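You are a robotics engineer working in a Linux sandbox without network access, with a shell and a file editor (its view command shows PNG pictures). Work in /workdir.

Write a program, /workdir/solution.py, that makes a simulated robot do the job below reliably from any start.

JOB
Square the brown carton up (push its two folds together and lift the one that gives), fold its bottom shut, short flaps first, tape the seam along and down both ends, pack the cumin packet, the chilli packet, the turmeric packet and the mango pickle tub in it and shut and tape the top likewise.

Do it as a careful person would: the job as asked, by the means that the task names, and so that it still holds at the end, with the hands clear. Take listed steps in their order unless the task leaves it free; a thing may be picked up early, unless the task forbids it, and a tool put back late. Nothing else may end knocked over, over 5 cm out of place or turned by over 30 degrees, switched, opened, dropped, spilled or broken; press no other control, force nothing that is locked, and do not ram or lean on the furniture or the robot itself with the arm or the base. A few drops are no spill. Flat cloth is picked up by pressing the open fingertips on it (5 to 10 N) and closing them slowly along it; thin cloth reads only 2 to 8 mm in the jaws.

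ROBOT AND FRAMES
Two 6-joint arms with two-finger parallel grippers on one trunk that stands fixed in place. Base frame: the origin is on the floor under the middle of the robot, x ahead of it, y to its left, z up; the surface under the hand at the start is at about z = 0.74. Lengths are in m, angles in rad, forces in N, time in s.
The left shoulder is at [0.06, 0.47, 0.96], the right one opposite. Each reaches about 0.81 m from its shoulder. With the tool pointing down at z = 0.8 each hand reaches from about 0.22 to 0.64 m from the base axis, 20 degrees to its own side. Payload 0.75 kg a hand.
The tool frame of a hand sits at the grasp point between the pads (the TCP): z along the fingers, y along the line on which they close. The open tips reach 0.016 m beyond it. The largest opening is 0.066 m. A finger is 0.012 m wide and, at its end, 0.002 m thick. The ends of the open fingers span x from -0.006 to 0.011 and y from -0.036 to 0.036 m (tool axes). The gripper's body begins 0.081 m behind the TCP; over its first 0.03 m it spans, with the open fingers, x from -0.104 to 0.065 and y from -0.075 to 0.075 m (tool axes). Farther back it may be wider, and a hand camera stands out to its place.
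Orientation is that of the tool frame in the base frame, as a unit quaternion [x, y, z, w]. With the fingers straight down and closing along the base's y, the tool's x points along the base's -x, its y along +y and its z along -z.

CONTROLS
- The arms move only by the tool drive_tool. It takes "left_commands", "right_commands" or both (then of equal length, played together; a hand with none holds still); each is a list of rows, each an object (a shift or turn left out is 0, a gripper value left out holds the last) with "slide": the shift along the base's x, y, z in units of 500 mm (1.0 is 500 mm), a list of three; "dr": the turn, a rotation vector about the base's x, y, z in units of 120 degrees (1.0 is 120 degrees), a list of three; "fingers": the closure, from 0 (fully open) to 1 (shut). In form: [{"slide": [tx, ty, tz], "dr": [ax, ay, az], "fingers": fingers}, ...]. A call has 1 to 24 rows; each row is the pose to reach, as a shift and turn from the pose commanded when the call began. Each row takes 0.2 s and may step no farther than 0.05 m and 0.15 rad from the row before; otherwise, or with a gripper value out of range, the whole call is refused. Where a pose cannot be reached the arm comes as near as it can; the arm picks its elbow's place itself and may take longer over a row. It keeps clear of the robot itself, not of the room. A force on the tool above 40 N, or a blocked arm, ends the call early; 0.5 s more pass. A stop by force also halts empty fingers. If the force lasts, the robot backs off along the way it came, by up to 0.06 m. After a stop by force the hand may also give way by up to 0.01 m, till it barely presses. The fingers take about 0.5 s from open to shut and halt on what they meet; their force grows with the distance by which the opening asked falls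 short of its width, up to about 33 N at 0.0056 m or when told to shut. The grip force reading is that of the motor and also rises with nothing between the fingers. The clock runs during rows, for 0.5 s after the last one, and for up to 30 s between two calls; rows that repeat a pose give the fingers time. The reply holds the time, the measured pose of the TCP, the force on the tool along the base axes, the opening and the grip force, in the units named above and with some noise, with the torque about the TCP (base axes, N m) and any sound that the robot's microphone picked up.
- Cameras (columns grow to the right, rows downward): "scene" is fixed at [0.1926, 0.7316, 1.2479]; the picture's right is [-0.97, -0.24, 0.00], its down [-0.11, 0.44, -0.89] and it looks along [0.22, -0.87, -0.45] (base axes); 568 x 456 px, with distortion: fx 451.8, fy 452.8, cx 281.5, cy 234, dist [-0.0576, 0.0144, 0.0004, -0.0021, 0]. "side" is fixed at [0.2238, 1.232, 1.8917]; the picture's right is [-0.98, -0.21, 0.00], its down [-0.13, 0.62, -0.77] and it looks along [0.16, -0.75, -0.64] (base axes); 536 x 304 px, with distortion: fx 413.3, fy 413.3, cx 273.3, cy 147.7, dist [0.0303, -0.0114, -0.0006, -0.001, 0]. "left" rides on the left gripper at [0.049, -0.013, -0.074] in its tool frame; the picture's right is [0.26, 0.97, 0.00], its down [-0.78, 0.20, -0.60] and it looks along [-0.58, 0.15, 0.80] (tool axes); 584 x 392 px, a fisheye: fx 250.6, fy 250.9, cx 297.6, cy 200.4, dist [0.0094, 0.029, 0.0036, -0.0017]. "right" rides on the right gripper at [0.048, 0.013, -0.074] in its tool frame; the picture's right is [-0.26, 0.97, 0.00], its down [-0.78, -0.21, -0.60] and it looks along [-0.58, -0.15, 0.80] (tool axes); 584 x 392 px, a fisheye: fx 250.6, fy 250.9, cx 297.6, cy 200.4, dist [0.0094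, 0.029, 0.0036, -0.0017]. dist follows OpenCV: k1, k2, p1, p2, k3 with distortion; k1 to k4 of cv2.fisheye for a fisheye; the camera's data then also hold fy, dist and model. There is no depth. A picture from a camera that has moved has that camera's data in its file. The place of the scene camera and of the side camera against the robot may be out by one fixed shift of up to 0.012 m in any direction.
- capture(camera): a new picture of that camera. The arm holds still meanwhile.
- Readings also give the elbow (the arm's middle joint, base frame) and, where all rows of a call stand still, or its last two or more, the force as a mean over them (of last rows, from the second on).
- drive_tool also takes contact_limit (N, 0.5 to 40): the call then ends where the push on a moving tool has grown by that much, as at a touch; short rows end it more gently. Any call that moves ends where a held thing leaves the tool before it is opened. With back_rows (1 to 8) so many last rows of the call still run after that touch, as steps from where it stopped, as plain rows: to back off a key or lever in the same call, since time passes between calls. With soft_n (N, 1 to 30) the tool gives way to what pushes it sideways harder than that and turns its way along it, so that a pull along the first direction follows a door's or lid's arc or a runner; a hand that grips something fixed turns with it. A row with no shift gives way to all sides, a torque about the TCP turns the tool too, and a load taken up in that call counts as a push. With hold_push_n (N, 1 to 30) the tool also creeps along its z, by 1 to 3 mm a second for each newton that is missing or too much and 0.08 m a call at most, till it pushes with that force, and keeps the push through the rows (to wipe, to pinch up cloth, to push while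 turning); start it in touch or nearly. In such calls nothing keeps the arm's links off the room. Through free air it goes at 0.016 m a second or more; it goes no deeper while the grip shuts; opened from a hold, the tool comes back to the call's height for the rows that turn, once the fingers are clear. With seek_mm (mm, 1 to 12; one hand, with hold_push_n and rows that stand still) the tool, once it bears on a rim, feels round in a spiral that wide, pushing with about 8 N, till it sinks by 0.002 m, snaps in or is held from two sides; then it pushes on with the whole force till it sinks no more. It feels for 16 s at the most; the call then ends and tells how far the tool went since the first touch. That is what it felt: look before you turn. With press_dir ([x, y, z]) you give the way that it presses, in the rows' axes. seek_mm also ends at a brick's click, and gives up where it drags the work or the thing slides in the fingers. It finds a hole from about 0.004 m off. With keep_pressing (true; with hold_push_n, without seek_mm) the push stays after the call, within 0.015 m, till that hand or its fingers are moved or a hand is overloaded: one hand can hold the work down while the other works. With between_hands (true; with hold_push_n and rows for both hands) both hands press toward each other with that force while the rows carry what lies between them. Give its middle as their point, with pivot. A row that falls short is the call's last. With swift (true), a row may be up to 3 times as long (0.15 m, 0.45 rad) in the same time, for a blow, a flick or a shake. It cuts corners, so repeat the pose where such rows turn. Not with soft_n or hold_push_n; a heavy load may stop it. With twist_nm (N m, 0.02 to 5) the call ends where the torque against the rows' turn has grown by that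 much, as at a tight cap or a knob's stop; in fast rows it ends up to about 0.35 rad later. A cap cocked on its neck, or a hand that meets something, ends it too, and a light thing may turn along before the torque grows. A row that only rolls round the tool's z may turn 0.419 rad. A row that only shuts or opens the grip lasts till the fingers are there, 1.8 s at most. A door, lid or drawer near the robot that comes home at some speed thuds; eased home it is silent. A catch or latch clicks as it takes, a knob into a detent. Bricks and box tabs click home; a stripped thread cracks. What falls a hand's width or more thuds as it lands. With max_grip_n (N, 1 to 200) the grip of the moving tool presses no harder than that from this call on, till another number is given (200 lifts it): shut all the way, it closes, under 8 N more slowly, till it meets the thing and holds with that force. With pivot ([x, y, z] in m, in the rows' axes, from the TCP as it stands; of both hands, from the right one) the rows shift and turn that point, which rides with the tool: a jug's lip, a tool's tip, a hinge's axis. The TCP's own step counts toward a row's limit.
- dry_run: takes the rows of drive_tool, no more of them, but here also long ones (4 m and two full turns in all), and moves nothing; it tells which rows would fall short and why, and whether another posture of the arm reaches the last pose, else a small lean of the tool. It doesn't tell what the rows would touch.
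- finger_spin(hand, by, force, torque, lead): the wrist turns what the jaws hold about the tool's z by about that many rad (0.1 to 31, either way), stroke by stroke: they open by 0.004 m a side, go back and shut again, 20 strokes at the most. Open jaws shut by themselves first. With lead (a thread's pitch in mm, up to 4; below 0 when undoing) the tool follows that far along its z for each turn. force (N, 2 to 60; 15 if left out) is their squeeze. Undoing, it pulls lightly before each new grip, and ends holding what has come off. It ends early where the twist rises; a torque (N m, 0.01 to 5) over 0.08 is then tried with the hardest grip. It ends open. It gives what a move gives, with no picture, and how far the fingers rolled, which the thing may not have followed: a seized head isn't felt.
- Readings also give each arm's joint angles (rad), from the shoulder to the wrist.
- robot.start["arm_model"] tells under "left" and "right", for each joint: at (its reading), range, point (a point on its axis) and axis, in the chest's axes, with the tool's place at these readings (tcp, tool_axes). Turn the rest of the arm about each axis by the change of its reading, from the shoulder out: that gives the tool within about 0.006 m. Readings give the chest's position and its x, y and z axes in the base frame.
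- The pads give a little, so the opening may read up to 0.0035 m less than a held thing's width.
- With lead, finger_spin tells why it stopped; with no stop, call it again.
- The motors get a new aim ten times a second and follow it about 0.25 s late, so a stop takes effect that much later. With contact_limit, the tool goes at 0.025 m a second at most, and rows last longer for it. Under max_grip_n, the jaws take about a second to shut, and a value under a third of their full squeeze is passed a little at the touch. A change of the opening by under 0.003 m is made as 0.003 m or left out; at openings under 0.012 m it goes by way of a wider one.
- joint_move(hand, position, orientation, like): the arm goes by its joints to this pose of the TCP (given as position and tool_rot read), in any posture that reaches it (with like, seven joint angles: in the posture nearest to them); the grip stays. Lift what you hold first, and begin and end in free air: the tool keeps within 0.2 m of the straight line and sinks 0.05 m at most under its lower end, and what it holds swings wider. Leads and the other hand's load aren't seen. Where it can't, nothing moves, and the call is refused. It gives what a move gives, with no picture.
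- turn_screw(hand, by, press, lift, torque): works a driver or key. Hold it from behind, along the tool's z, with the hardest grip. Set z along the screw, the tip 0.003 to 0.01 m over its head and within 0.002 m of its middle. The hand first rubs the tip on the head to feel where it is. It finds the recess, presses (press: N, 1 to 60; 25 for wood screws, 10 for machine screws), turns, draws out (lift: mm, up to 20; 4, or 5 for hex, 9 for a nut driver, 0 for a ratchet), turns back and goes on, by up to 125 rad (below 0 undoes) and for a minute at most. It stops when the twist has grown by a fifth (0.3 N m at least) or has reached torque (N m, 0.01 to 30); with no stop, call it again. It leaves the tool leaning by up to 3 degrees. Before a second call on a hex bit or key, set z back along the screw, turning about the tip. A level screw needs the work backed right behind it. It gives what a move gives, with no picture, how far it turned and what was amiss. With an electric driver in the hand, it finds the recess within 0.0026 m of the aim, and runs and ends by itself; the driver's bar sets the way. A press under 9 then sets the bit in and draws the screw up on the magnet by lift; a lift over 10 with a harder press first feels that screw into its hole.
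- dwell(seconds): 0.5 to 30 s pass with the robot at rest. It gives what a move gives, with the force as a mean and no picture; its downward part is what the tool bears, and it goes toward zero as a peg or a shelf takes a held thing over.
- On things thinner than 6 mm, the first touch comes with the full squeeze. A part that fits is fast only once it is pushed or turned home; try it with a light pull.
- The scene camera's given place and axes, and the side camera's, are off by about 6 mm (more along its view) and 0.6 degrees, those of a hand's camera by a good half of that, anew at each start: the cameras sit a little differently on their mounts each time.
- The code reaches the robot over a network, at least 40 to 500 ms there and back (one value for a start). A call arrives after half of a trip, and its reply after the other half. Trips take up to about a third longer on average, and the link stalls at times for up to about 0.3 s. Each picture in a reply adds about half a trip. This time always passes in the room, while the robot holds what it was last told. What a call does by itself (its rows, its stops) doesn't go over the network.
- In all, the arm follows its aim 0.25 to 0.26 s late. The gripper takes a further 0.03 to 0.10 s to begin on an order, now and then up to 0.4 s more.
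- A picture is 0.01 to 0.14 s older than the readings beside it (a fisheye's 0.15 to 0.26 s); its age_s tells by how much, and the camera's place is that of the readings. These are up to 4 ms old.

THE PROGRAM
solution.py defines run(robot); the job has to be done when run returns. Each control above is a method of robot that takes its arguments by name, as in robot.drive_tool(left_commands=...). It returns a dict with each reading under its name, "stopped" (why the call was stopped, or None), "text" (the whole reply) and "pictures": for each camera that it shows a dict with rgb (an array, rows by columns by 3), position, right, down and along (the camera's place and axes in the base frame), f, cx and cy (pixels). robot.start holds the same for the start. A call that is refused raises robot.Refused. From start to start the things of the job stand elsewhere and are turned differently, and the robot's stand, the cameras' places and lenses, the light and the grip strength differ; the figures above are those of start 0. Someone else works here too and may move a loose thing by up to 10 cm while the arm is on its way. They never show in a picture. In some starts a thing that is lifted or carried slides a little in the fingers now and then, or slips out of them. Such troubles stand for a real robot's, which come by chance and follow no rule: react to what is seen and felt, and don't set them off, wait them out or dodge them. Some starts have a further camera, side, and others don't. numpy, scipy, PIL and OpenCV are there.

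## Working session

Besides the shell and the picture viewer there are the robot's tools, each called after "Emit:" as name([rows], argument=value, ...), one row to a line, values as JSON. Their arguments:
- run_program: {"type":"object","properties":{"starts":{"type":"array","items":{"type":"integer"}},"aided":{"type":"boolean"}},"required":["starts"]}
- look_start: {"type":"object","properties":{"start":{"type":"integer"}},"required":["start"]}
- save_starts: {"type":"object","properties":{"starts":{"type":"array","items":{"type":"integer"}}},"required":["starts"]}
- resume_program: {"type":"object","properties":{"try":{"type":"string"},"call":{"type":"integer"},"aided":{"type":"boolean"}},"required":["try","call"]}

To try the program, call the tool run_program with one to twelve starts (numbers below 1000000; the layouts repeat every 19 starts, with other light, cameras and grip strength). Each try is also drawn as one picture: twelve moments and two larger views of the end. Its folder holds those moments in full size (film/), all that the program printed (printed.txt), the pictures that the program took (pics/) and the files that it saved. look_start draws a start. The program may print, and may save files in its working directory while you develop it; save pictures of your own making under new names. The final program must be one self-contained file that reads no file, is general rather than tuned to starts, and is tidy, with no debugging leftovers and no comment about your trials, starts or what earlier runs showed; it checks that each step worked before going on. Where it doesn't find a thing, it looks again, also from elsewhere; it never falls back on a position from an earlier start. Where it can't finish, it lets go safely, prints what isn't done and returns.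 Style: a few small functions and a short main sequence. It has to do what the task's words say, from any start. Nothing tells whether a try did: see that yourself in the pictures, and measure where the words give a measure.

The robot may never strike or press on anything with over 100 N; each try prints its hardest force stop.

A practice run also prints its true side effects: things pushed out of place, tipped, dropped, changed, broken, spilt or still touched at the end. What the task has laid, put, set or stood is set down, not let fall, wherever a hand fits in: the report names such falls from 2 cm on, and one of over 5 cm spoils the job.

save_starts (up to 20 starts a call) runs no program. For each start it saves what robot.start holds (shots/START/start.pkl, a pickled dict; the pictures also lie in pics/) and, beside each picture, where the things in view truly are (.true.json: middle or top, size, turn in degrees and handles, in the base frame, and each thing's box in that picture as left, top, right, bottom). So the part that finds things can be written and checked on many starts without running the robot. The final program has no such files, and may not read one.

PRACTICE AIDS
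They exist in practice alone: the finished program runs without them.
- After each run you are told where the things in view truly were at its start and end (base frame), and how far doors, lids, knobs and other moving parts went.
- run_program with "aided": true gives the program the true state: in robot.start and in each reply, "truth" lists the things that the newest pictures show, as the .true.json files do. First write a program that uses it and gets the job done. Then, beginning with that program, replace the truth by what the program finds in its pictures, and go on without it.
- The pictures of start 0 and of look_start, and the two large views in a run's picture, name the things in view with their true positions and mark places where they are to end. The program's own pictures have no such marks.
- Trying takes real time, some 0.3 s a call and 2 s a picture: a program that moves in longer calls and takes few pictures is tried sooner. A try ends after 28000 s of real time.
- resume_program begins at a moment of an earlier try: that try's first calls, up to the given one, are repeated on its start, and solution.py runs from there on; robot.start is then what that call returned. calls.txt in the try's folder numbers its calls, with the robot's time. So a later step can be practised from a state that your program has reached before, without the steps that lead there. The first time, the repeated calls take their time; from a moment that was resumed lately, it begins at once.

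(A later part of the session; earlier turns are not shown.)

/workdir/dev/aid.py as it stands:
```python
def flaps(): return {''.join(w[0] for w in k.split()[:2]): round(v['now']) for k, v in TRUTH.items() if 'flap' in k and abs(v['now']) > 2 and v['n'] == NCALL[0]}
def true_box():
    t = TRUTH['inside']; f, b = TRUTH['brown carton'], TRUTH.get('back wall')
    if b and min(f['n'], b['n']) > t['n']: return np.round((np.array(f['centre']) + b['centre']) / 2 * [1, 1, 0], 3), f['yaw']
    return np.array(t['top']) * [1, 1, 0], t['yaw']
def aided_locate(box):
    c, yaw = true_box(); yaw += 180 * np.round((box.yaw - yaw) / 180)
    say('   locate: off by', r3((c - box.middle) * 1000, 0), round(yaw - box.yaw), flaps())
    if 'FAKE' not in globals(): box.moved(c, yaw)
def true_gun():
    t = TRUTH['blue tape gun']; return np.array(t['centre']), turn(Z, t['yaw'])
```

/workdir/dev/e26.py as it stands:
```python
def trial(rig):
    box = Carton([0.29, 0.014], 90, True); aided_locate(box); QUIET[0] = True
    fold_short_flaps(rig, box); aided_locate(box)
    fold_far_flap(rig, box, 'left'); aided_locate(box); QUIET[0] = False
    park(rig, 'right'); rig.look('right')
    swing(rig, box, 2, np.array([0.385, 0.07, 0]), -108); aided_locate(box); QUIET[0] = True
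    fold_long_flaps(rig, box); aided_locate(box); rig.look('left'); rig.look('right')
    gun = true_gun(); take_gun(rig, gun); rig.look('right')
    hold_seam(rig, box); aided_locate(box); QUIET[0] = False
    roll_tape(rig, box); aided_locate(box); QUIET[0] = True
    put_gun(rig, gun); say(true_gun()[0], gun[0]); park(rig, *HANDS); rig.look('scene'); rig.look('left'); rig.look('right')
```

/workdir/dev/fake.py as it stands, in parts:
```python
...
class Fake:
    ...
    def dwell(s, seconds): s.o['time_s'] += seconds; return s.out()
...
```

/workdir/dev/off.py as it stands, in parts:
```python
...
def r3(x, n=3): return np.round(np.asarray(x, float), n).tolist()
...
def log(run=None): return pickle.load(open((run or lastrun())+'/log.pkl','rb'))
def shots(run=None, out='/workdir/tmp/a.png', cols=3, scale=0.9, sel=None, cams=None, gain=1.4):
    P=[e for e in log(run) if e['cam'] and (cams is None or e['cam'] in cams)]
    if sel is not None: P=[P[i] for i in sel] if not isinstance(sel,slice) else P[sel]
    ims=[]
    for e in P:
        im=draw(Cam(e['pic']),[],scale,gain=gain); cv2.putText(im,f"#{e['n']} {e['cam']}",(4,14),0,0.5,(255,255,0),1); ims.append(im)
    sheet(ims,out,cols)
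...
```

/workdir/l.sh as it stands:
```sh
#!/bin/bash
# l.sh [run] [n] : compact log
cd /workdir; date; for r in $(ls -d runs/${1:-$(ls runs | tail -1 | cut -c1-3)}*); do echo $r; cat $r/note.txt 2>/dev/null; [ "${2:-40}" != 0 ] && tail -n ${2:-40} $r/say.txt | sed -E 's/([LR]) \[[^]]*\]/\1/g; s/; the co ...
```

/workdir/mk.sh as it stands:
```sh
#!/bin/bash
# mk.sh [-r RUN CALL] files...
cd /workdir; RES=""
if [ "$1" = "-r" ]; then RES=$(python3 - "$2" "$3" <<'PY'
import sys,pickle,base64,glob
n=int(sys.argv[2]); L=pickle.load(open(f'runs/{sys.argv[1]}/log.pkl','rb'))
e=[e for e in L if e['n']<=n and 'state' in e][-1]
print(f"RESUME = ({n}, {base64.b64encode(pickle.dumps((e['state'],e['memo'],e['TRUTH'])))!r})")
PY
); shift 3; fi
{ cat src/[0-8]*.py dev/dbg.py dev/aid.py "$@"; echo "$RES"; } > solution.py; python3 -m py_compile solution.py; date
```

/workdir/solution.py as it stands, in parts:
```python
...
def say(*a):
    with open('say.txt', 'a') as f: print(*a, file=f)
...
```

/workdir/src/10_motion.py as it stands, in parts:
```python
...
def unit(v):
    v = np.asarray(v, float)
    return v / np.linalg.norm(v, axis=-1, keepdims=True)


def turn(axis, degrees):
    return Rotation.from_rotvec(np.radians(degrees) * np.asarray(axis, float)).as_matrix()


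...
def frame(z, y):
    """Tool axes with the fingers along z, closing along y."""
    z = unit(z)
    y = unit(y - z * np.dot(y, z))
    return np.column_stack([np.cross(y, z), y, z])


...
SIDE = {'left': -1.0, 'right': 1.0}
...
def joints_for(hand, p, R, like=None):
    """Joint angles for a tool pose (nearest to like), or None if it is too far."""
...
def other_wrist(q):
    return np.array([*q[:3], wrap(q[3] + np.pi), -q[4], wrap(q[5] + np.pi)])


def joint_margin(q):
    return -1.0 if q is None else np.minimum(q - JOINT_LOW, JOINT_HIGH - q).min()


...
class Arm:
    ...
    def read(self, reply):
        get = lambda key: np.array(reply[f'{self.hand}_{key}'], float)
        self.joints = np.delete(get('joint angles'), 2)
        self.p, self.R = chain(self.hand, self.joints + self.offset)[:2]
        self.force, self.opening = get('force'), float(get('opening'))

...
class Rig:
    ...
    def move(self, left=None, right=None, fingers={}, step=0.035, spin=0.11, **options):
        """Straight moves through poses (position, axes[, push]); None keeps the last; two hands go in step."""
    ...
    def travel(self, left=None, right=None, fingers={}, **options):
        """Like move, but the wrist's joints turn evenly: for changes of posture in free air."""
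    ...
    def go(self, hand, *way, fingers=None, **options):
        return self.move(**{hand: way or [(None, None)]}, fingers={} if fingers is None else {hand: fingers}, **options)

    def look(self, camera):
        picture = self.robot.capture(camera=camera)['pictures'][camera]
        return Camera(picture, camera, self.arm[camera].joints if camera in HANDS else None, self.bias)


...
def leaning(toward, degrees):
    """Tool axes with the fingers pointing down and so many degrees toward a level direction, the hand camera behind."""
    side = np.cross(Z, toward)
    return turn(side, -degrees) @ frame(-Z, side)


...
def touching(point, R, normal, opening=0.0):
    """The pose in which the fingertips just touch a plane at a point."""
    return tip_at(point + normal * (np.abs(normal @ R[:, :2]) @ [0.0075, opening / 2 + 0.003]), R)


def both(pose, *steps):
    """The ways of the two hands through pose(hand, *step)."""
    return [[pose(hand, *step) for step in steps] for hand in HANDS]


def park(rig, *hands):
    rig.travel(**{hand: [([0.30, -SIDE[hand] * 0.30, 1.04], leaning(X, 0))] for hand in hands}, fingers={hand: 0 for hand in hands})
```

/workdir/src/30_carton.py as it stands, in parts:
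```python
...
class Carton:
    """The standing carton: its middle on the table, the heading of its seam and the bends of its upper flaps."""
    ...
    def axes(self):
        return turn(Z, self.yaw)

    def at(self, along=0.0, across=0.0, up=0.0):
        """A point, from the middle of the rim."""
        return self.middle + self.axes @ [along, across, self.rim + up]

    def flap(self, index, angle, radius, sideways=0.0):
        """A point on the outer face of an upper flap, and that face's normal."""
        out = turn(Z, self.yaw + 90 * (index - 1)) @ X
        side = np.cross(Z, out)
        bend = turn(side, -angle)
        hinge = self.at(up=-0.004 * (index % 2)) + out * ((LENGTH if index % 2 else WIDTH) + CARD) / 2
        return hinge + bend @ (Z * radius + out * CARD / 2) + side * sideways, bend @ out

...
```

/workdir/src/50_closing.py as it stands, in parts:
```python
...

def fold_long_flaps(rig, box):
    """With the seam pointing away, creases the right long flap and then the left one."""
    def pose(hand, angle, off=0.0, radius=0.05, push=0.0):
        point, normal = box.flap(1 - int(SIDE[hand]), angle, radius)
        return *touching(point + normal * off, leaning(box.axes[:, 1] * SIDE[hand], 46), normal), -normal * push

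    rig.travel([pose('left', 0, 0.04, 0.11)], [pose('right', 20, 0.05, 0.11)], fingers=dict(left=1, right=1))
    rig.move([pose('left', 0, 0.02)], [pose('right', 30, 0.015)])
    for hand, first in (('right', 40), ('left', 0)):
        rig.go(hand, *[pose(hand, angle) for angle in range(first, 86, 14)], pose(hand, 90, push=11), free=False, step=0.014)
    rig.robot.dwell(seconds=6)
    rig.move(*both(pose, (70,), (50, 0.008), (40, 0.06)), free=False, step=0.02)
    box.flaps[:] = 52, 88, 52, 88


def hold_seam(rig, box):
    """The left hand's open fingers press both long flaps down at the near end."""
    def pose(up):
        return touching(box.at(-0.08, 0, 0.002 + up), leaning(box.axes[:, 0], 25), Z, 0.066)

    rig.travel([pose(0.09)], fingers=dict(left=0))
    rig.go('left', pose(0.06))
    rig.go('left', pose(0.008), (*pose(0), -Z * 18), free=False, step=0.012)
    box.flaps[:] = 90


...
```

View /workdir/tmp/a.png

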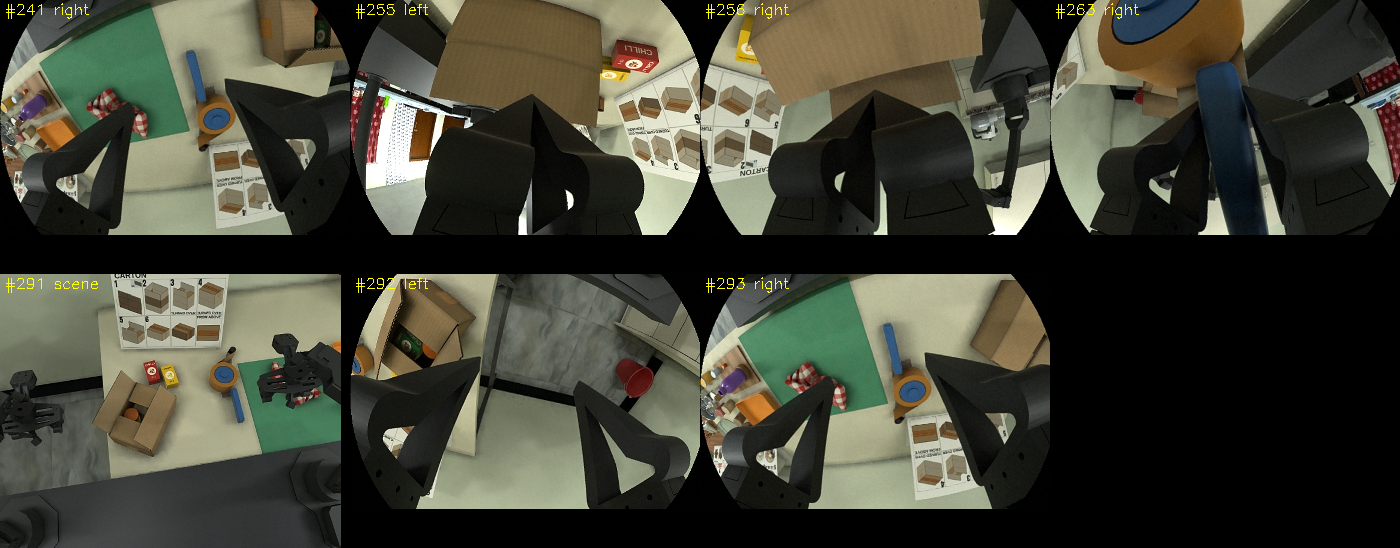

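```bash
cd /workdir; cat >> dev/off.py <<'E'
def replay(run, a=0, b=9999, both=False):
    for e in log(run if '/' in run else glob.glob(f'/workdir/runs/{run}*')[0]):
        if a <= e['n'] <= b and 'state' in e:
            s = f"#{e['n']}"
            for h, d in e['state'].items():
                if both or h + '_commands' in e['kw']: s += f" {h[0].upper()} {r3(d['aim'][0])} e{np.int32(np.round((d['p'] - d['aim'][0]) * 1000)).tolist()} F{np.int32(d['force']).tolist()} o{d['opening'] * 1000:.0f}"
            T = e.get('TRUTH', {}); c = T.get('brown carton')
            if c: s += f" C{c['centre']} {c['yaw']:.0f} {c.get('tilt')}"
            s += ' ' + ' '.join(f"{''.join(w[0] for w in k.split()[:2])}={v['now']:.0f}" for k, v in sorted(T.items()) if 'now' in v and v['n'] == e['n'] and abs(v['now']) > 3.5 and abs(v['now'] - 90) > 3)
            print(s.replace(', ', ','), e['o']['stopped'] or '')
E
python3 -c "exec(open('dev/off.py').read()); replay('048',248,254)"
```

```text
#248 L [0.409,0.143,0.963] e[-1,0,0] F[0,-1,-4] o46 C[0.402,0.149,0.792] -18 90 bt=43 lt=84 
#249 L [0.423,0.202,0.966] e[-1,0,-1] F[11,-4,-1] o0 R [0.351,-0.02,0.978] e[0,0,-1] F[-6,-7,1] o0 C[0.402,0.149,0.792] -18 90 bt=43 lt=84 
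#250 L [0.417,0.183,0.906] e[0,1,0] F[1,1,4] o0 R [0.358,0.001,0.908] e[1,2,0] F[-5,-5,3] o0 C[0.402,0.149,0.792] -18 90 bt=43 lt=84 
#251 R [0.371,0.04,0.863] e[0,0,-3] F[-3,-4,10] o0 C[0.402,0.152,0.793] -17 90  
#252 L [0.393,0.11,0.863] e[5,10,-10] F[2,4,8] o0 C[0.39,0.11,0.792] -18 90  
#254 L [0.414,0.172,0.934] e[2,-2,1] F[1,-1,-5] o0 R [0.35,-0.022,0.934] e[-2,0,2] F[6,8,-4] o0 C[0.383,0.104,0.792] -16 90 bt=42 
```

```bash
cd /workdir; python3 - <<'E'
exec(open('dev/off.py').read())
for r,a,b in (('032',78,92),('048',251,252)):
  for e in log(glob.glob(f'runs/{r}*')[0]):
    if a<=e['n']<=b and 'state' in e:
        T=e['TRUTH']; print(r,e['n'],[k[0] for k in e['kw'] if 'comm' in k],{h[0]:(r3(d['p']),r3(d['force'],0)) for h,d in e['state'].items() if h+'_commands' in e['kw']},T['brown carton']['centre'],{''.join(w[0] for w in k.split()[:2]):v['now'] for k,v in T.items() if 'flap' in k and ('bottom' if r=='032' else 'top') in k and v['n']==e['n']})
E
cat > dev/e27.py <<'E'
def trial(rig):
    box = Carton([0.38, 0.075], -18, True); aided_locate(box)
    def pose(hand, angle, off=0.0, radius=0.05, push=0.0):
        point, normal = box.flap(1 - int(SIDE[hand]), angle, radius)
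        return *touching(point + normal * off, leaning(box.axes[:, 1] * SIDE[hand], 46), normal), -normal * push
    BOTH[0] = True
    for a in (0, 5, 10, 15, 22, 30):
        rig.go('left', pose('left', a), free=False); say(flaps(), TRUTH['front top flap']['now'], TRUTH['front top flap']['n'])
    rig.look('scene')
E
./mk.sh -r 048_start4 251 dev/e27.py
```

```text
032 82 ['r'] {'r': ([0.359, -0.249, 1.002], [-8.0, -5.0, -4.0])} [0.322, -0.119, 0.866] {'fb': 52.1, 'bb': 49.6, 'lb': 88.7, 'rb': 88.7}
032 83 ['l'] {'l': ([0.239, -0.045, 1.004], [1.0, -4.0, 4.0])} [0.322, -0.119, 0.866] {'fb': 52.1, 'bb': 49.6, 'lb': 88.7, 'rb': 88.7}
032 84 ['l'] {'l': ([0.24, -0.046, 0.936], [1.0, -3.0, 28.0])} [0.322, -0.121, 0.866] {'fb': 90.3, 'bb': 90.3, 'lb': 90.0, 'rb': 90.0}
032 85 ['r'] {'r': ([0.406, -0.276, 0.813], [1.0, 1.0, 4.0])} [0.322, -0.121, 0.866] {'fb': 90.3, 'bb': 90.3, 'lb': 90.0, 'rb': 90.0}
032 86 ['r'] {'r': ([0.408, -0.277, 0.765], [-4.0, -3.0, 4.0])} [0.322, -0.121, 0.866] {'fb': 90.3, 'bb': 90.3, 'lb': 90.0, 'rb': 90.0}
032 87 ['r'] {'r': ([0.409, -0.276, 0.766], [-2.0, -1.0, 5.0])} [0.322, -0.121, 0.866] {'fb': 90.3, 'bb': 90.3, 'lb': 90.0, 'rb': 90.0}
032 88 ['r'] {'r': ([0.403, -0.281, 0.791], [5.0, 4.0, -12.0])} [0.322, -0.121, 0.866] {'fb': 90.3, 'bb': 90.3, 'lb': 90.0, 'rb': 90.0}
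032 89 ['r'] {'r': ([0.409, -0.274, 1.015], [1.0, 0.0, -10.0])} [0.322, -0.121, 0.866] {'fb': 90.3, 'bb': 90.3, 'lb': 90.0, 'rb': 90.0}
032 90 ['r'] {'r': ([0.514, -0.04, 1.064], [-20.0, -10.0, -9.0])} [0.322, -0.121, 0.866] {'fb': 90.3, 'bb': 90.3, 'lb': 90.0, 'rb': 90.0}
032 91 ['r'] {'r': ([0.495, -0.034, 1.047], [20.0, 13.0, -1.0])} [0.322, -0.121, 0.866] {'fb': 90.3, 'bb': 90.3, 'lb': 90.0, 'rb': 90.0}
032 92 ['r'] {'r': ([0.495, -0.035, 1.051], [20.0, 13.0, -1.0])} [0.322, -0.121, 0.866] {'fb': 90.3, 'bb': 90.3, 'lb': 90.0, 'rb': 90.0}
048 251 ['r'] {'r': ([0.371, 0.041, 0.86], [-3.0, -5.0, 11.0])} [0.402, 0.152, 0.793] {'rt': 89.9, 'lt': 89.9, 'bt': 90.2, 'ft': -1.3}
048 252 ['l'] {'l': ([0.399, 0.12, 0.853], [3.0, 5.0, 8.0])} [0.39, 0.11, 0.792] {'rt': 90.0, 'lt': 90.0, 'bt': 90.3, 'ft': 1.5}
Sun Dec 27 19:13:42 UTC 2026
```

Emit:
resume_program(try="048_start4", call=251, aided=true)

```text
start 4: the program ran to its end; ended at 506 s after 7 calls; force stops 0; side effects: parcel back top is still touched; parcel front top is still touched; picture: runs/049_start4/film.png
truly, at the start (base frame, m): brown carton middle [0.324, 0.039, 0.742], turned -80.0 degrees; cumin packet middle [0.566, 0.149, 0.758], turned -139.0 degrees; brown carton inside top [0.28, 0.032, 0.818], turned -80.0 degrees; chilli packet middle [0.566, 0.027, 0.758], turned -84.0 degrees; turmeric packet middle [0.535, -0.048, 0.758], turned -87.0 degrees; mango pickle tub middle [0.61, -0.126, 0.774], turned 177.0 degrees; brown carton back wall middle [0.349, -0.108, 0.751], turned to 178.0 degrees (shut 90.0, open 0.0); brown carton back bottom flap middle [0.261, -0.123, 0.751], turned to 0.0 degrees (shut 90.0, open 0.0); brown carton back top flap middle [0.437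, -0.093, 0.751], turned to 0.0 degrees (shut 90.0, open 0.0); brown carton front bottom flap middle [0.236, 0.024, 0.742], turned to 0.0 degrees (shut 90.0, open 0.0); brown carton left wall middle [0.319, 0.069, 0.748], turned to 2.0 degrees (shut 90.0, open 0.0); brown carton left bottom flap middle [0.235, 0.055, 0.748], turned to 0.0 degrees (shut 90.0, open 0.0); brown carton front top flap middle [0.411, 0.054, 0.742], turned to 0.0 degrees (shut 90.0, open 0.0); blue tape gun middle [0.453, -0.262, 0.769], turned -3.0 degrees; brown carton left top flap middle [0.402, 0.083, 0.748], turned to 0.0 degrees (shut 90.0, open 0.0)
truly, at the end (base frame, m): brown carton middle [0.395, 0.147, 0.793], turned -15.0 degrees; chilli packet middle [0.575, 0.016, 0.758], turned -83.0 degrees; turmeric packet middle [0.546, -0.05, 0.758], turned -82.0 degrees; mango pickle tub middle [0.385, 0.121, 0.778], turned -140.0 degrees; brown carton back top flap middle [0.372, 0.034, 0.843], turned to 90.3 degrees (shut 90.0, open 0.0); brown carton front top flap middle [0.394, 0.141, 0.881], turned to 9.6 degrees (shut 90.0, open 0.0); brown carton right top flap middle [0.444, 0.053, 0.839], turned to 90.0 degrees (shut 90.0, open 0.0); brown carton left top flap middle [0.312, 0.091, 0.839], turned to 90.0 degrees (shut 90.0, open 0.0); brown carton back wall middle [0.362, -0.003, 0.792], turned to 92.6 degrees (shut 90.0, open 0.0); brown carton back bottom flap middle [0.372, 0.034, 0.742], turned to 89.9 degrees (shut 90.0, open 0.0); brown carton right wall middle [0.482, 0.044, 0.792], turned to 87.4 degrees (shut 90.0, open 0.0); brown carton left wall middle [0.275, 0.1, 0.792], turned to 87.4 degrees (shut 90.0, open 0.0); brown carton right bottom flap middle [0.444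, 0.053, 0.746], turned to 89.7 degrees (shut 90.0, open 0.0); brown carton left bottom flap middle [0.313, 0.092, 0.746], turned to 89.7 degrees (shut 90.0, open 0.0); brown carton front bottom flap middle [0.385, 0.11, 0.742], turned to 89.9 degrees (shut 90.0, open 0.0); blue tape gun middle [0.468, -0.26, 0.769], turned 1.0 degrees
truly, parts that move: brown carton back wall turns from 90 (shut) to 0 (open) degrees: 178 at the start, 92.6 to 178 on the way, 92.6 at the end; brown carton back bottom flap turns from 90 (shut) to 0 (open) degrees: 0 at the start, 0 to 90 on the way, 89.9 at the end; brown carton back top flap turns from 90 (shut) to 0 (open) degrees: 0 at the start, -0.9 to 90.3 on the way, 90.3 at the end; brown carton front bottom flap turns from 90 (shut) to 0 (open) degrees: 0 at the start, 0 to 90.1 on the way, 89.9 at the end; brown carton left wall turns from 90 (shut) to 0 (open) degrees: 2 at the start, 2 to 87.4 on the way, 87.4 at the end; brown carton left bottom flap turns from 90 (shut) to 0 (open) degrees: 0 at the start, 0 to 89.8 on the way, 89.7 at the end; brown carton front top flap turns from 90 (shut) to 0 (open) degrees: 0 at the start, -1.6 to 10 on the way, 9.6 at the end; brown carton left top flap turns from 90 (shut) to 0 (open) degrees: 0 at the start, 0 to 127.3 on the way, 90 at the end
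```

```bash
cd /workdir; ./l.sh 049 200 | cut -c1-190
```

```text
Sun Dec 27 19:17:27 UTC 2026
runs/049_start4
   locate: off by [0.0, 3.0, 0.0] 1 {'bt': 90, 'rt': 90, 'lt': 90, 'bb': 90, 'rb': 90, 'lb': 90, 'fb': 90}
#252 501s L e[0,-1,0] 1d F[9,-4,-4] o0 R e[0,1,-2] 0d F[-2,-1,10] o0 C [0.402, 0.152, 0.793] -17 90   
{'bt': 90, 'rt': 90, 'lt': 90, 'bb': 90, 'rb': 90, 'lb': 90} -1.3 252
#253 502s L e[2,0,1] 0d F[0,2,-4] o0 R e[-0,1,-2] 0d F[-1,-0,11] o0 C [0.402, 0.152, 0.793] -17 90   
{'bt': 90, 'rt': 90, 'lt': 90, 'bb': 90, 'rb': 90, 'lb': 90} -0.7 253
#254 503s L e[6,1,3] 1d F[-5,5,-2] o0 R e[-0,1,-3] 0d F[-1,-1,10] o0 C [0.402, 0.152, 0.793] -17 90   
{'bt': 90, 'ft': 2, 'rt': 90, 'lt': 90, 'bb': 90, 'rb': 90, 'lb': 90} 2.1 254
#255 504s L e[7,3,1] 1d F[-7,6,1] o0 R e[-0,1,-3] 0d F[-1,-1,11] o0 C [0.402, 0.152, 0.793] -17 90 ftf=4.6  
{'bt': 90, 'ft': 5, 'rt': 90, 'lt': 90, 'bb': 90, 'rb': 90, 'lb': 90} 4.6 255
#256 504s L e[9,7,2] 1d F[-4,7,3] o0 R e[-0,1,-3] 0d F[-1,-1,10] o0 C [0.402, 0.152, 0.793] -17 90 ftf=7.5  
{'bt': 90, 'ft': 8, 'rt': 90, 'lt': 90, 'bb': 90, 'rb': 90, 'lb': 90} 7.5 256
#257 505s L e[10,8,2] 1d F[-7,9,3] o0 R e[-0,1,-3] 0d F[-1,-2,10] o0 C [0.397, 0.149, 0.793] -16 90 ftf=10.0  
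{'bt': 90, 'ft': 10, 'rt': 90, 'lt': 90, 'bb': 90, 'rb': 90, 'lb': 90} 10.0 257
```

```bash
cd /workdir; python3 - <<'E'
s=open('src/50_closing.py').read()
a=s.index("def fold_long_flaps"); b=s.index("def hold_seam")
s=s[:a]+'''def fold_long_flaps(rig, box):
    """With the seam pointing away, the right hand presses its long flap shut and so holds the carton against the left."""
    def pose(hand, angle, off=0.0, push=0.0, radius=0.05):
        point, normal = box.flap(1 - int(SIDE[hand]), angle, radius)
        return *touching(point + normal * off, leaning(box.axes[:, 1] * SIDE[hand], 46), normal), -normal * push

    rig.travel([pose('left', 0, 0.04, 0, 0.11)], [pose('right', 20, 0.05, 0, 0.11)], fingers=dict(left=1, right=1))
    rig.move([pose('left', 0, 0.015, 0, 0.063)], [pose('right', 30, 0.015)])
    rig.go('right', *[pose('right', angle) for angle in (40, 55, 70, 85)], pose('right', 90, 0, 20), free=False, step=0.014)
    rig.move([pose('left', angle, 0, 4, 0.063 - angle / 7000) for angle in range(0, 91, 15)],
             [(None, None, box.axes @ [0, 4, -20])], free=False, step=0.012)
    rig.move(*both(pose, (90, 0, 10)), free=False)
    rig.robot.dwell(seconds=6)
    rig.move(*both(pose, (70,), (50, 0.008), (40, 0.06)), free=False, step=0.02)
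    box.flaps[:] = 52, 88, 52, 88


'''+s[b:]
open('src/50_closing.py','w').write(s)
s=open('dev/e26.py').read().split('\n')
s=['def trial(rig):','    box = Carton([0.38, 0.075], -18, True); aided_locate(box); BOTH[0] = True']+s[6:]
open('dev/e27.py','w').write('\n'.join(s).replace("rig.look('left'); rig.look('right')\n    gun","BOTH[0] = False; QUIET[0] = True\n    gun"))
E
cat dev/e27.py; ./mk.sh -r 048_start4 248 dev/e27.py
```

```text
def trial(rig):
    box = Carton([0.38, 0.075], -18, True); aided_locate(box); BOTH[0] = True
    fold_long_flaps(rig, box); aided_locate(box); BOTH[0] = False; QUIET[0] = True
    gun = true_gun(); take_gun(rig, gun); rig.look('right')
    hold_seam(rig, box); aided_locate(box); QUIET[0] = False
    roll_tape(rig, box); aided_locate(box); QUIET[0] = True
    put_gun(rig, gun); say(true_gun()[0], gun[0]); park(rig, *HANDS); rig.look('scene'); rig.look('left'); rig.look('right')
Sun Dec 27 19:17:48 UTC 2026
```

Emit:
resume_program(try="048_start4", call=248, aided=true)

```text
start 4: the program ran to its end; ended at 606 s after 44 calls; force stops 0; side effects: none; picture: runs/050_start4/film.png
truly, at the start (base frame, m): brown carton middle [0.324, 0.039, 0.742], turned -80.0 degrees; cumin packet middle [0.566, 0.149, 0.758], turned -139.0 degrees; brown carton inside top [0.28, 0.032, 0.818], turned -80.0 degrees; chilli packet middle [0.566, 0.027, 0.758], turned -84.0 degrees; turmeric packet middle [0.535, -0.048, 0.758], turned -87.0 degrees; mango pickle tub middle [0.61, -0.126, 0.774], turned 177.0 degrees; brown carton back wall middle [0.349, -0.108, 0.751], turned to 178.0 degrees (shut 90.0, open 0.0); brown carton back bottom flap middle [0.261, -0.123, 0.751], turned to 0.0 degrees (shut 90.0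, open 0.0); brown carton back top flap middle [0.437, -0.093, 0.751], turned to 0.0 degrees (shut 90.0, open 0.0); brown carton front bottom flap middle [0.236, 0.024, 0.742], turned to 0.0 degrees (shut 90.0, open 0.0); brown carton left wall middle [0.319, 0.069, 0.748], turned to 2.0 degrees (shut 90.0, open 0.0); brown carton left bottom flap middle [0.235, 0.055, 0.748], turned to 0.0 degrees (shut 90.0, open 0.0); brown carton front top flap middle [0.411, 0.054, 0.742], turned to 0.0 degrees (shut 90.0, open 0.0); blue tape gun middle [0.453, -0.262, 0.769], turned -3.0 degrees; brown carton left top flap middle [0.402, 0.083, 0.748], turned to 0.0 degrees (shut 90.0, open 0.0)
truly, at the end (base frame, m): brown carton middle [0.402, 0.154, 0.792], turned -18.0 degrees; chilli packet middle [0.575, 0.016, 0.758], turned -83.0 degrees; turmeric packet middle [0.546, -0.05, 0.758], turned -82.0 degrees; mango pickle tub middle [0.391, 0.128, 0.777], turned -142.0 degrees; brown carton left top flap middle [0.317, 0.102, 0.839], turned to 90.0 degrees (shut 90.0, open 0.0); brown carton front top flap middle [0.391, 0.117, 0.843], turned to 90.3 degrees (shut 90.0, open 0.0); brown carton left wall middle [0.28, 0.111, 0.792], turned to 87.4 degrees (shut 90.0, open 0.0); brown carton back top flap middle [0.374, 0.042, 0.843], turned to 90.2 degrees (shut 90.0, open 0.0); blue tape gun middle [0.469, -0.265, 0.769], turned -1.0 degrees; brown carton right top flap middle [0.447, 0.057, 0.839], turned to 90.0 degrees (shut 90.0, open 0.0); brown carton left bottom flap middle [0.317, 0.101, 0.745], turned to 89.7 degrees (shut 90.0, open 0.0); brown carton front bottom flap middle [0.391, 0.117, 0.742], turned to 90.0 degrees (shut 90.0, open 0.0); brown carton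 back wall middle [0.362, 0.005, 0.792], turned to 92.6 degrees (shut 90.0, open 0.0); duster middle [0.433, -0.534, 0.76], its own corners [[0.391, -0.571, 0.744], [0.347, -0.514, 0.756], [0.522, -0.511, 0.744], [0.496, -0.57, 0.745]], 24% lying open; brown carton right wall middle [0.484, 0.047, 0.792], turned to 87.4 degrees (shut 90.0, open 0.0); brown carton back bottom flap middle [0.374, 0.042, 0.742], turned to 90.0 degrees (shut 90.0, open 0.0)
truly, parts that move: brown carton back wall turns from 90 (shut) to 0 (open) degrees: 178 at the start, 92.6 to 178 on the way, 92.6 at the end; brown carton back bottom flap turns from 90 (shut) to 0 (open) degrees: 0 at the start, 0 to 90 on the way, 90 at the end; brown carton back top flap turns from 90 (shut) to 0 (open) degrees: 0 at the start, -0.9 to 90.3 on the way, 90.2 at the end; brown carton front bottom flap turns from 90 (shut) to 0 (open) degrees: 0 at the start, 0 to 90.1 on the way, 90 at the end; brown carton left wall turns from 90 (shut) to 0 (open) degrees: 2 at the start, 2 to 87.4 on the way, 87.4 at the end; brown carton left bottom flap turns from 90 (shut) to 0 (open) degrees: 0 at the start, 0 to 89.8 on the way, 89.7 at the end; brown carton front top flap turns from 90 (shut) to 0 (open) degrees: 0 at the start, -1.6 to 90.3 on the way, 90.3 at the end; brown carton left top flap turns from 90 (shut) to 0 (open) degrees: 0 at the start, 0 to 127.3 on the way, 90 at the end
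```

```bash
cd /workdir; ./l.sh 050 200 | cut -c1-190;  rm -f tmp/a.png; python3 -c "exec(open('dev/off.py').read()); shots(scale=0.7,cols=3,sel=slice(1,9))"
```

```text
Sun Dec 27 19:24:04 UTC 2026
runs/050_start4
   locate: off by [-2.0, 1.0, 0.0] 0 {'bt': 43, 'lt': 84, 'rt': 89, 'fb': 90, 'lb': 90, 'rb': 90, 'bb': 90}
#249 496s L e[-0,1,-0] 0d F[10,-5,-2] o0 R e[-1,2,-0] 0d F[-6,-6,1] o0 C [0.402, 0.149, 0.792] -18 90 btf=42.9 ltf=83.6  
#250 498s L e[-0,0,-1] 1d F[1,0,4] o0 R e[2,-1,-3] 0d F[-5,-7,2] o0 C [0.402, 0.149, 0.792] -18 90 btf=42.9 ltf=83.6  
#251 500s L e[-0,0,-1] 1d F[1,0,4] o0 R e[1,2,-3] 0d F[3,3,17] o0 C [0.403, 0.151, 0.793] -18 90   
#252 503s L e[4,-3,4] 1d F[4,-2,8] o0 R e[-2,4,-3] 0d F[-4,-4,17] o0 C [0.403, 0.151, 0.792] -18 90 ftf=85.5  
#253 505s L e[0,-2,-1] 1d F[0,1,13] o0 R e[-3,4,-3] 1d F[2,5,6] o0 C [0.403, 0.151, 0.792] -18 90   
#255 514s L e[2,-2,3] 1d F[4,-2,-6] o0 R e[0,1,1] 0d F[7,8,-4] o0 C [0.403, 0.151, 0.792] -18 90 btf=53.0 ftf=52.4  
   locate: off by [2.0, 2.0, 0.0] 0 {'ft': 52, 'bt': 53, 'lt': 89, 'rt': 89, 'fb': 90, 'lb': 90, 'bb': 90}
   locate: off by [-1.0, 0.0, 0.0] 0 {'ft': 90, 'bt': 90, 'lt': 90, 'rt': 90, 'fb': 90, 'lb': 90, 'bb': 90}
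#266 543s R e[-0,-0,7] 1d F[-18,-12,-8] o22 C [0.403, 0.151, 0.792] -18 90   
#267 544s R e[-1,2,1] 0d F[-19,-14,-6] o22 C [0.403, 0.151, 0.792] -18 90   
#268 545s R e[-3,4,-9] 1d F[24,15,-6] o22 C [0.403, 0.151, 0.792] -18 90   
#269 547s R e[-7,6,-12] 1d F[1,-4,-11] o22 C [0.403, 0.151, 0.792] -18 90    rip, snap, rip
#270 549s R e[-9,7,-4] 1d F[21,18,1] o22 C [0.403, 0.151, 0.792] -18 90   
#271 552s R e[7,-6,0] 1d F[10,8,8] o22 C [0.403, 0.151, 0.792] -18 90    rip, rip
#272 553s L e[1,-1,0] 0d F[-0,-1,-6] o66 C [0.403, 0.151, 0.792] -18 90   
#273 557s L e[1,-0,-2] 1d F[-7,3,2] o0 C [0.403, 0.151, 0.792] -18 90   
#274 559s L e[-3,2,-4] 2d F[-2,2,20] o0 C [0.403, 0.151, 0.792] -18 90   
#276 566s R e[2,-2,-7] 1d F[2,-13,1] o22 C [0.403, 0.151, 0.792] -18 90    rip, rip, rip, rip rip
#277 569s R e[0,-2,-3] 1d F[-1,1,0] o22 C [0.403, 0.151, 0.792] -18 90    rip
#278 572s R e[20,-6,-2] 2d F[-7,4,1] o24 C [0.403, 0.151, 0.792] -18 90    rip, snap, rip
#279 574s R e[-1,-1,-0] 1d F[1,-14,-4] o22 C [0.404, 0.151, 0.792] -18 90   
#280 577s R e[-0,-1,-7] 1d F[-1,-0,-10] o22 C [0.404, 0.151, 0.792] -18 90    snap
#281 578s L e[0,-1,3] 0d F[0,-1,-6] o0 C [0.402, 0.154, 0.792] -18 90   
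#282 582s R e[2,-5,-4] 1d F[-9,-4,-7] o22 C [0.402, 0.154, 0.792] -18 90   
   locate: off by [0.0, 2.0, 0.0] 0 {'ft': 90, 'bt': 90, 'lt': 90, 'rt': 90, 'fb': 90, 'lb': 90, 'rb': 90}
[ 0.469 -0.265  0.769] [ 0.468 -0.26   0.769]
```

View /workdir/tmp/a.png

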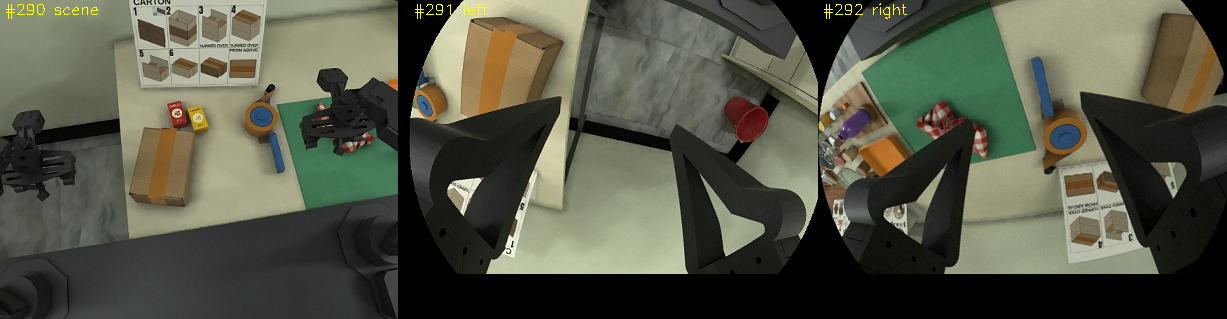

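```bash
cd /workdir; for r in 036 038 039 040; do echo == $r; grep -h '^#\|roller' runs/${r}_start4/say.txt | sed -E 's/([LR]) \[[^]]*\]/\1/g; s/C \[[^]]*\] [-0-9]* [0-9]*//; s/    roller//; s/\[\] \[.*//' | awk '/^#/{printf "\n%s",$0;next}{printf "%s",$0}' | grep ' R e' | cut -c1-130 | head -16; done
cat > dev/e28.py <<'E'
def view(rig, hand, target, v, d):
    best = None
    for a in range(0, 360, 20):
        R = frame(-unit(v), turn(unit(v), a) @ np.cross(Z, v)) @ turn(Y, 20)
        p = target + unit(v) * d - R @ [0.049, 0, -0.074]
        q = joints_for(hand, p, R)
        if q is None: continue
        q = other_wrist(q) if q[4] < 0 else q
        m = min(joint_margin(q), q[4]) + (p - R[:, 0] * 0.1)[2]
        if best is None or m > best[0]: best = m, p, R
    say(best[0]); rig.travel(**{hand: [best[1:]]}); rig.look(hand)
def trial(rig):
    box = Carton([0.38, 0.075], -18, True); aided_locate(box)
    view(rig, 'left', box.at(-0.107, 0, -0.02), box.axes @ [-1, 0.2, 1.1], 0.22)
    park(rig, 'left')
    view(rig, 'right', box.at(0.107, 0, -0.02), box.axes @ [0.45, -0.8, 0.9], 0.2)
E
./mk.sh -r 050_start4 289 dev/e28.py; python3 dev/fake.py 050_start4 289 v
```

```text
== 036
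#86 166s R e[-0,-0,2] 1d F[7,5,-1] o66  bbf=90.3 fbf=90.3 ftf=2.8 lbf=90.0 lw=87.4 rbf=90.0 
#87 167s R e[-2,2,-3] 1d F[2,0,4] o66  bbf=90.3 fbf=90.3 ftf=2.8 lbf=90.0 lw=87.4 rbf=90.0 
#88 168s R e[2,3,2] 1d F[-6,-3,6] o66  bbf=90.3 fbf=90.3 ftf=2.8 lbf=90.0 lw=87.4 rbf=90.0 
#89 170s R e[4,3,2] 1d F[0,1,4] o22  bbf=90.3 fbf=90.3 ftf=2.8 lbf=90.0 lw=87.4 rbf=90.0 
#90 173s R e[-1,-5,-1] 1d F[-11,-3,-4] o22  bbf=90.3 fbf=90.3 ftf=2.8 lbf=90.0 lw=87.4 rbf=90.0 
#91 175s R e[-0,-5,-4] 1d F[12,3,-2] o22  bbf=90.3 fbf=90.3 ftf=2.8 lbf=90.0 lw=87.4 rbf=90.0 
#92 178s R e[-3,2,-4] 1d F[-18,-10,-8] o22  bbf=90.3 fbf=90.3 ftf=2.8 lbf=90.0 lw=87.4 rbf=90.0 
#93 178s R e[4,-2,-7] 1d F[18,10,-1] o22  bbf=90.3 fbf=90.3 ftf=2.8 lbf=90.0 lw=87.4 rbf=90.0 
#94 179s R e[2,-1,-5] 0d F[-7,-4,-10] o22  bbf=90.3 fbf=90.3 ftf=2.8 lbf=90.0 lw=87.4 rbf=90.0 
#96 181s R e[-5,5,10] 2d F[18,8,-3] o22  bbf=90.3 fbf=90.3 lbf=90.0 lw=87.4 rbf=90.0 heard: rip [0.449, -0.038, 0.87] lean 4 
#97 183s R e[-6,5,8] 2d F[4,-1,-11] o22  bbf=90.3 fbf=90.3 lbf=90.0 lw=87.4 rbf=90.0  [0.448, -0.04, 0.878] lean 5 
#98 184s R e[-7,6,13] 3d F[-9,-10,-11] o22  bbf=90.3 fbf=90.3 lbf=90.0 lw=87.4 rbf=90.0 heard: rip [0.448, -0.038, 0.904] lean 5 
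#99 186s R e[-14,10,18] 3d F[-14,-12,-9] o22  bbf=90.3 fbf=90.3 lbf=90.0 lw=87.4 rbf=90.0  [0.439, -0.032, 0.929] lean 4 
#100 188s R e[-6,6,8] 1d F[20,12,4] o22  bbf=90.3 fbf=90.3 lbf=90.0 lw=87.4 rbf=90.0  [0.419, -0.037, 0.939] lean 1 
#101 190s R e[0,1,2] 1d F[12,8,4] o22  bbf=90.3 fbf=90.3 lbf=90.0 lw=87.4 rbf=90.0 heard: rip [0.366, -0.042, 0.931] lean 1 
#107 206s R e[-4,-1,-0] 1d F[2,0,0] o22  bbf=90.3 fbf=90.2 lbf=90.0 lw=87.4 rbf=90.0  [0.221, -0.044, 0.932] lean 60 
== 038
#95 180s R e[1,0,-4] 1d F[20,11,-1] o22     [0.46, -0.045, 0.858] lean 0 
#96 182s R e[-2,2,-5] 1d F[22,11,-2] o22     [0.447, -0.041, 0.856] lean 1 
#97 184s R e[-4,4,-1] 1d F[-14,-12,-12] o22     rip [0.447, -0.039, 0.911] lean 2 
#98 186s R e[-7,6,-3] 1d F[19,13,4] o22     [0.422, -0.038, 0.93] lean 1 
#99 189s R e[3,-2,2] 1d F[8,6,8] o22     rip, rip [0.367, -0.041, 0.931] lean 9 
#103 200s R e[1,1,-12] 2d F[10,8,2] o22     snap [0.298, -0.111, 0.936] lean 8 
#104 202s R e[-0,-1,-10] 1d F[5,10,2] o22     [0.25, -0.109, 0.936] lean 23 
#105 205s R e[-1,-2,-12] 2d F[0,0,2] o22     [0.207, -0.112, 0.93] lean 50 
#106 208s R e[0,0,-3] 1d F[-2,0,1] o22     [0.176, -0.109, 0.918] lean 52 
#107 210s R e[14,-2,-4] 2d F[-3,8,-3] o22     [0.196, -0.116, 0.917] lean 53 
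#108 212s R e[14,-2,-4] 2d F[-2,1,1] o22     [0.198, -0.115, 0.872] lean 53 
#109 213s R e[10,-3,-2] 2d F[-2,1,-11] o22     [0.195, -0.115, 0.874] lean 45 
#110 214s R e[-0,-1,-2] 1d F[0,1,-11] o22     [0.157, -0.108, 0.881] lean 38 
#111 217s R e[0,-1,0] 1d F[-1,-0,-10] o22     [0.146, -0.109, 0.996] lean 30 
#112 219s L e[0,-1,5] 0d F[1,-2,-5] o0 R e[1,-2,-1] 1d F[3,4,1] o22    
== 039
#95 180s R e[1,0,-4] 1d F[20,11,-1] o22     [0.46, -0.045, 0.858] lean 0 
#96 182s R e[-2,1,-4] 1d F[22,11,-1] o22     [0.447, -0.042, 0.856] lean 1 
#97 184s R e[-4,3,-2] 1d F[-14,-12,-12] o22     rip [0.447, -0.042, 0.911] lean 2 
#98 186s R e[-6,6,-2] 1d F[19,13,4] o22     [0.421, -0.036, 0.931] lean 0 
#99 189s R e[4,-3,2] 1d F[9,6,10] o22     rip, rip [0.374, -0.042, 0.93] lean 3 
#103 197s R e[3,-1,1] 1d F[8,5,8] o22     rip [0.318, -0.042, 0.93] lean 10 
#104 200s R e[3,-2,0] 0d F[6,7,6] o22     rip, rip [0.265, -0.04, 0.931] lean 24 
#105 203s R e[2,-0,-5] 1d F[1,1,4] o22     rip, rip [0.233, -0.043, 0.929] lean 53 
#106 206s R e[1,-0,-2] 1d F[-2,1,1] o22     [0.195, -0.04, 0.906] lean 52 
#107 207s R e[7,-1,-5] 1d F[-6,8,-2] o22     [0.205, -0.045, 0.899] lean 52 
#108 209s R e[8,-2,-3] 1d F[-4,1,2] o22     [0.207, -0.045, 0.855] lean 52 
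#109 211s R e[8,-2,-3] 1d F[-2,1,-11] o22     [0.207, -0.044, 0.857] lean 44 
#110 212s R e[4,-2,0] 1d F[-4,0,-10] o22     snap [0.204, -0.041, 0.86] lean 36 
#111 214s R e[0,-1,-3] 1d F[1,-8,-6] o22     [0.166, -0.042, 0.863] lean 37 
#112 216s R e[-2,-1,-1] 0d F[-0,1,-11] o22     [0.152, -0.04, 0.977] lean 29 
#113 218s L e[-0,-2,1] 1d F[1,-1,-6] o0 R e[0,-1,-1] 0d F[2,4,2] o22    
== 040
#106 206s R e[0,-0,-3] 1d F[-1,-0,1] o22     [0.196, -0.04, 0.908] lean 53 
#107 207s R e[13,-3,-1] 2d F[-9,11,-3] o22     rip [0.205, -0.046, 0.904] lean 49 
#108 208s R e[14,-1,-3] 2d F[-6,-0,2] o22     [0.206, -0.045, 0.89] lean 49 
#109 209s R e[14,-2,-3] 2d F[-7,0,2] o22     [0.206, -0.047, 0.88] lean 49 
#110 211s R e[13,-2,-4] 2d F[-1,2,0] o22     rip [0.206, -0.047, 0.876] lean 59 
#111 212s R e[13,-2,-4] 2d F[-0,2,1] o22     [0.205, -0.047, 0.861] lean 59 
#112 214s R e[13,-1,-4] 2d F[-5,0,2] o22     [0.206, -0.046, 0.847] lean 59 
#113 216s R e[13,-3,-2] 2d F[-1,2,-12] o22     [0.206, -0.046, 0.855] lean 42 
#114 217s R e[8,-2,0] 1d F[-2,1,-10] o22     [0.2, -0.042, 0.859] lean 34 
#115 218s R e[2,0,3] 1d F[-4,3,-8] o22     [0.196, -0.039, 0.863] lean 27 
#116 221s R e[-0,-2,-1] 0d F[-1,2,-10] o22     snap [0.151, -0.038, 0.977] lean 28 
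#117 223s L e[-3,-2,1] 1d F[-0,-1,-6] o0 R e[-1,1,1] 1d F[3,4,1] o22    
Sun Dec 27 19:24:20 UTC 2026
view #290 608s l m0.75 d0.10 b1.03 [1.4,0.1,2.1,-0.6,1.0,0.6] 
park #292 611s l m0.71 d0.09 b1.09 [0.6,-0.2,1.9,-0.1,1.5,0.6] 
view #293 616s r m0.62 d0.13 b0.69 [0.7,0.6,1.3,0.6,0.7,-2.3] 
end 615.6999999999999
```

Emit:
resume_program(try="050_start4", call=289, aided=true)

```text
start 4: the program ran to its end; ended at 616 s after 5 calls; force stops 0; side effects: none; picture: runs/051_start4/film.png
truly, at the start (base frame, m): brown carton middle [0.324, 0.039, 0.742], turned -80.0 degrees; cumin packet middle [0.566, 0.149, 0.758], turned -139.0 degrees; brown carton inside top [0.28, 0.032, 0.818], turned -80.0 degrees; chilli packet middle [0.566, 0.027, 0.758], turned -84.0 degrees; turmeric packet middle [0.535, -0.048, 0.758], turned -87.0 degrees; mango pickle tub middle [0.61, -0.126, 0.774], turned 177.0 degrees; brown carton back wall middle [0.349, -0.108, 0.751], turned to 178.0 degrees (shut 90.0, open 0.0); brown carton back bottom flap middle [0.261, -0.123, 0.751], turned to 0.0 degrees (shut 90.0, open 0.0); brown carton back top flap middle [0.437, -0.093, 0.751], turned to 0.0 degrees (shut 90.0, open 0.0); brown carton front bottom flap middle [0.236, 0.024, 0.742], turned to 0.0 degrees (shut 90.0, open 0.0); brown carton left wall middle [0.319, 0.069, 0.748], turned to 2.0 degrees (shut 90.0, open 0.0); brown carton left bottom flap middle [0.235, 0.055, 0.748], turned to 0.0 degrees (shut 90.0, open 0.0); brown carton front top flap middle [0.411, 0.054, 0.742], turned to 0.0 degrees (shut 90.0, open 0.0); blue tape gun middle [0.453, -0.262, 0.769], turned -3.0 degrees; brown carton left top flap middle [0.402, 0.083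, 0.748], turned to 0.0 degrees (shut 90.0, open 0.0)
truly, at the end (base frame, m): brown carton middle [0.402, 0.154, 0.792], turned -18.0 degrees; cumin packet middle [0.433, 0.032, 0.765], turned 157.0 degrees; chilli packet middle [0.575, 0.016, 0.758], turned -83.0 degrees; turmeric packet middle [0.546, -0.05, 0.758], turned -82.0 degrees; brown carton right top flap middle [0.447, 0.057, 0.839], turned to 90.0 degrees (shut 90.0, open 0.0); brown carton right wall middle [0.484, 0.047, 0.792], turned to 87.4 degrees (shut 90.0, open 0.0); brown carton back top flap middle [0.374, 0.042, 0.843], turned to 90.2 degrees (shut 90.0, open 0.0); brown carton back wall middle [0.362, 0.005, 0.792], turned to 92.6 degrees (shut 90.0, open 0.0); brown carton front top flap middle [0.391, 0.117, 0.843], turned to 90.3 degrees (shut 90.0, open 0.0); brown carton left top flap middle [0.317, 0.102, 0.839], turned to 90.0 degrees (shut 90.0, open 0.0); blue tape gun middle [0.469, -0.265, 0.769], turned -1.0 degrees; brown carton left wall middle [0.28, 0.111, 0.792], turned to 87.4 degrees (shut 90.0, open 0.0); carton leaflet middle [0.78, -0.093, 0.873], turned -98.0 degrees
truly, parts that move: brown carton back wall turns from 90 (shut) to 0 (open) degrees: 178 at the start, 92.6 to 178 on the way, 92.6 at the end; brown carton back bottom flap turns from 90 (shut) to 0 (open) degrees: 0 at the start, 0 to 90 on the way, 90 at the end; brown carton back top flap turns from 90 (shut) to 0 (open) degrees: 0 at the start, 0 to 90.3 on the way, 90.2 at the end; brown carton front bottom flap turns from 90 (shut) to 0 (open) degrees: 0 at the start, 0 to 90 on the way, 90 at the end; brown carton left wall turns from 90 (shut) to 0 (open) degrees: 2 at the start, 2 to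 87.4 on the way, 87.4 at the end; brown carton left bottom flap turns from 90 (shut) to 0 (open) degrees: 0 at the start, 0 to 0 on the way, 0 at the end; brown carton front top flap turns from 90 (shut) to 0 (open) degrees: 0 at the start, -1.3 to 90.3 on the way, 90.3 at the end; brown carton left top flap turns from 90 (shut) to 0 (open) degrees: 0 at the start, 0 to 90 on the way, 90 at the end
```

```bash
cd /workdir; rm -f tmp/a.png; python3 -c "exec(open('dev/off.py').read()); shots(scale=1.1,cols=2)"; python3 - <<'E'
import pickle
for e in pickle.load(open('/workdir/runs/050_start4/log.pkl','rb')):
    if 'heard' in e['o'].get('text',''): print(e['n'],[l for l in e['o']['text'].split('\n') if 'heard' in l])
E
```

```text
269 ['heard: rip, snap, rip']
271 ['heard: rip, rip']
275 ['heard: rip, rip, rip, rip']
276 ['heard: rip']
277 ['heard: rip']
278 ['heard: rip, snap, rip']
280 ['heard: snap']
```

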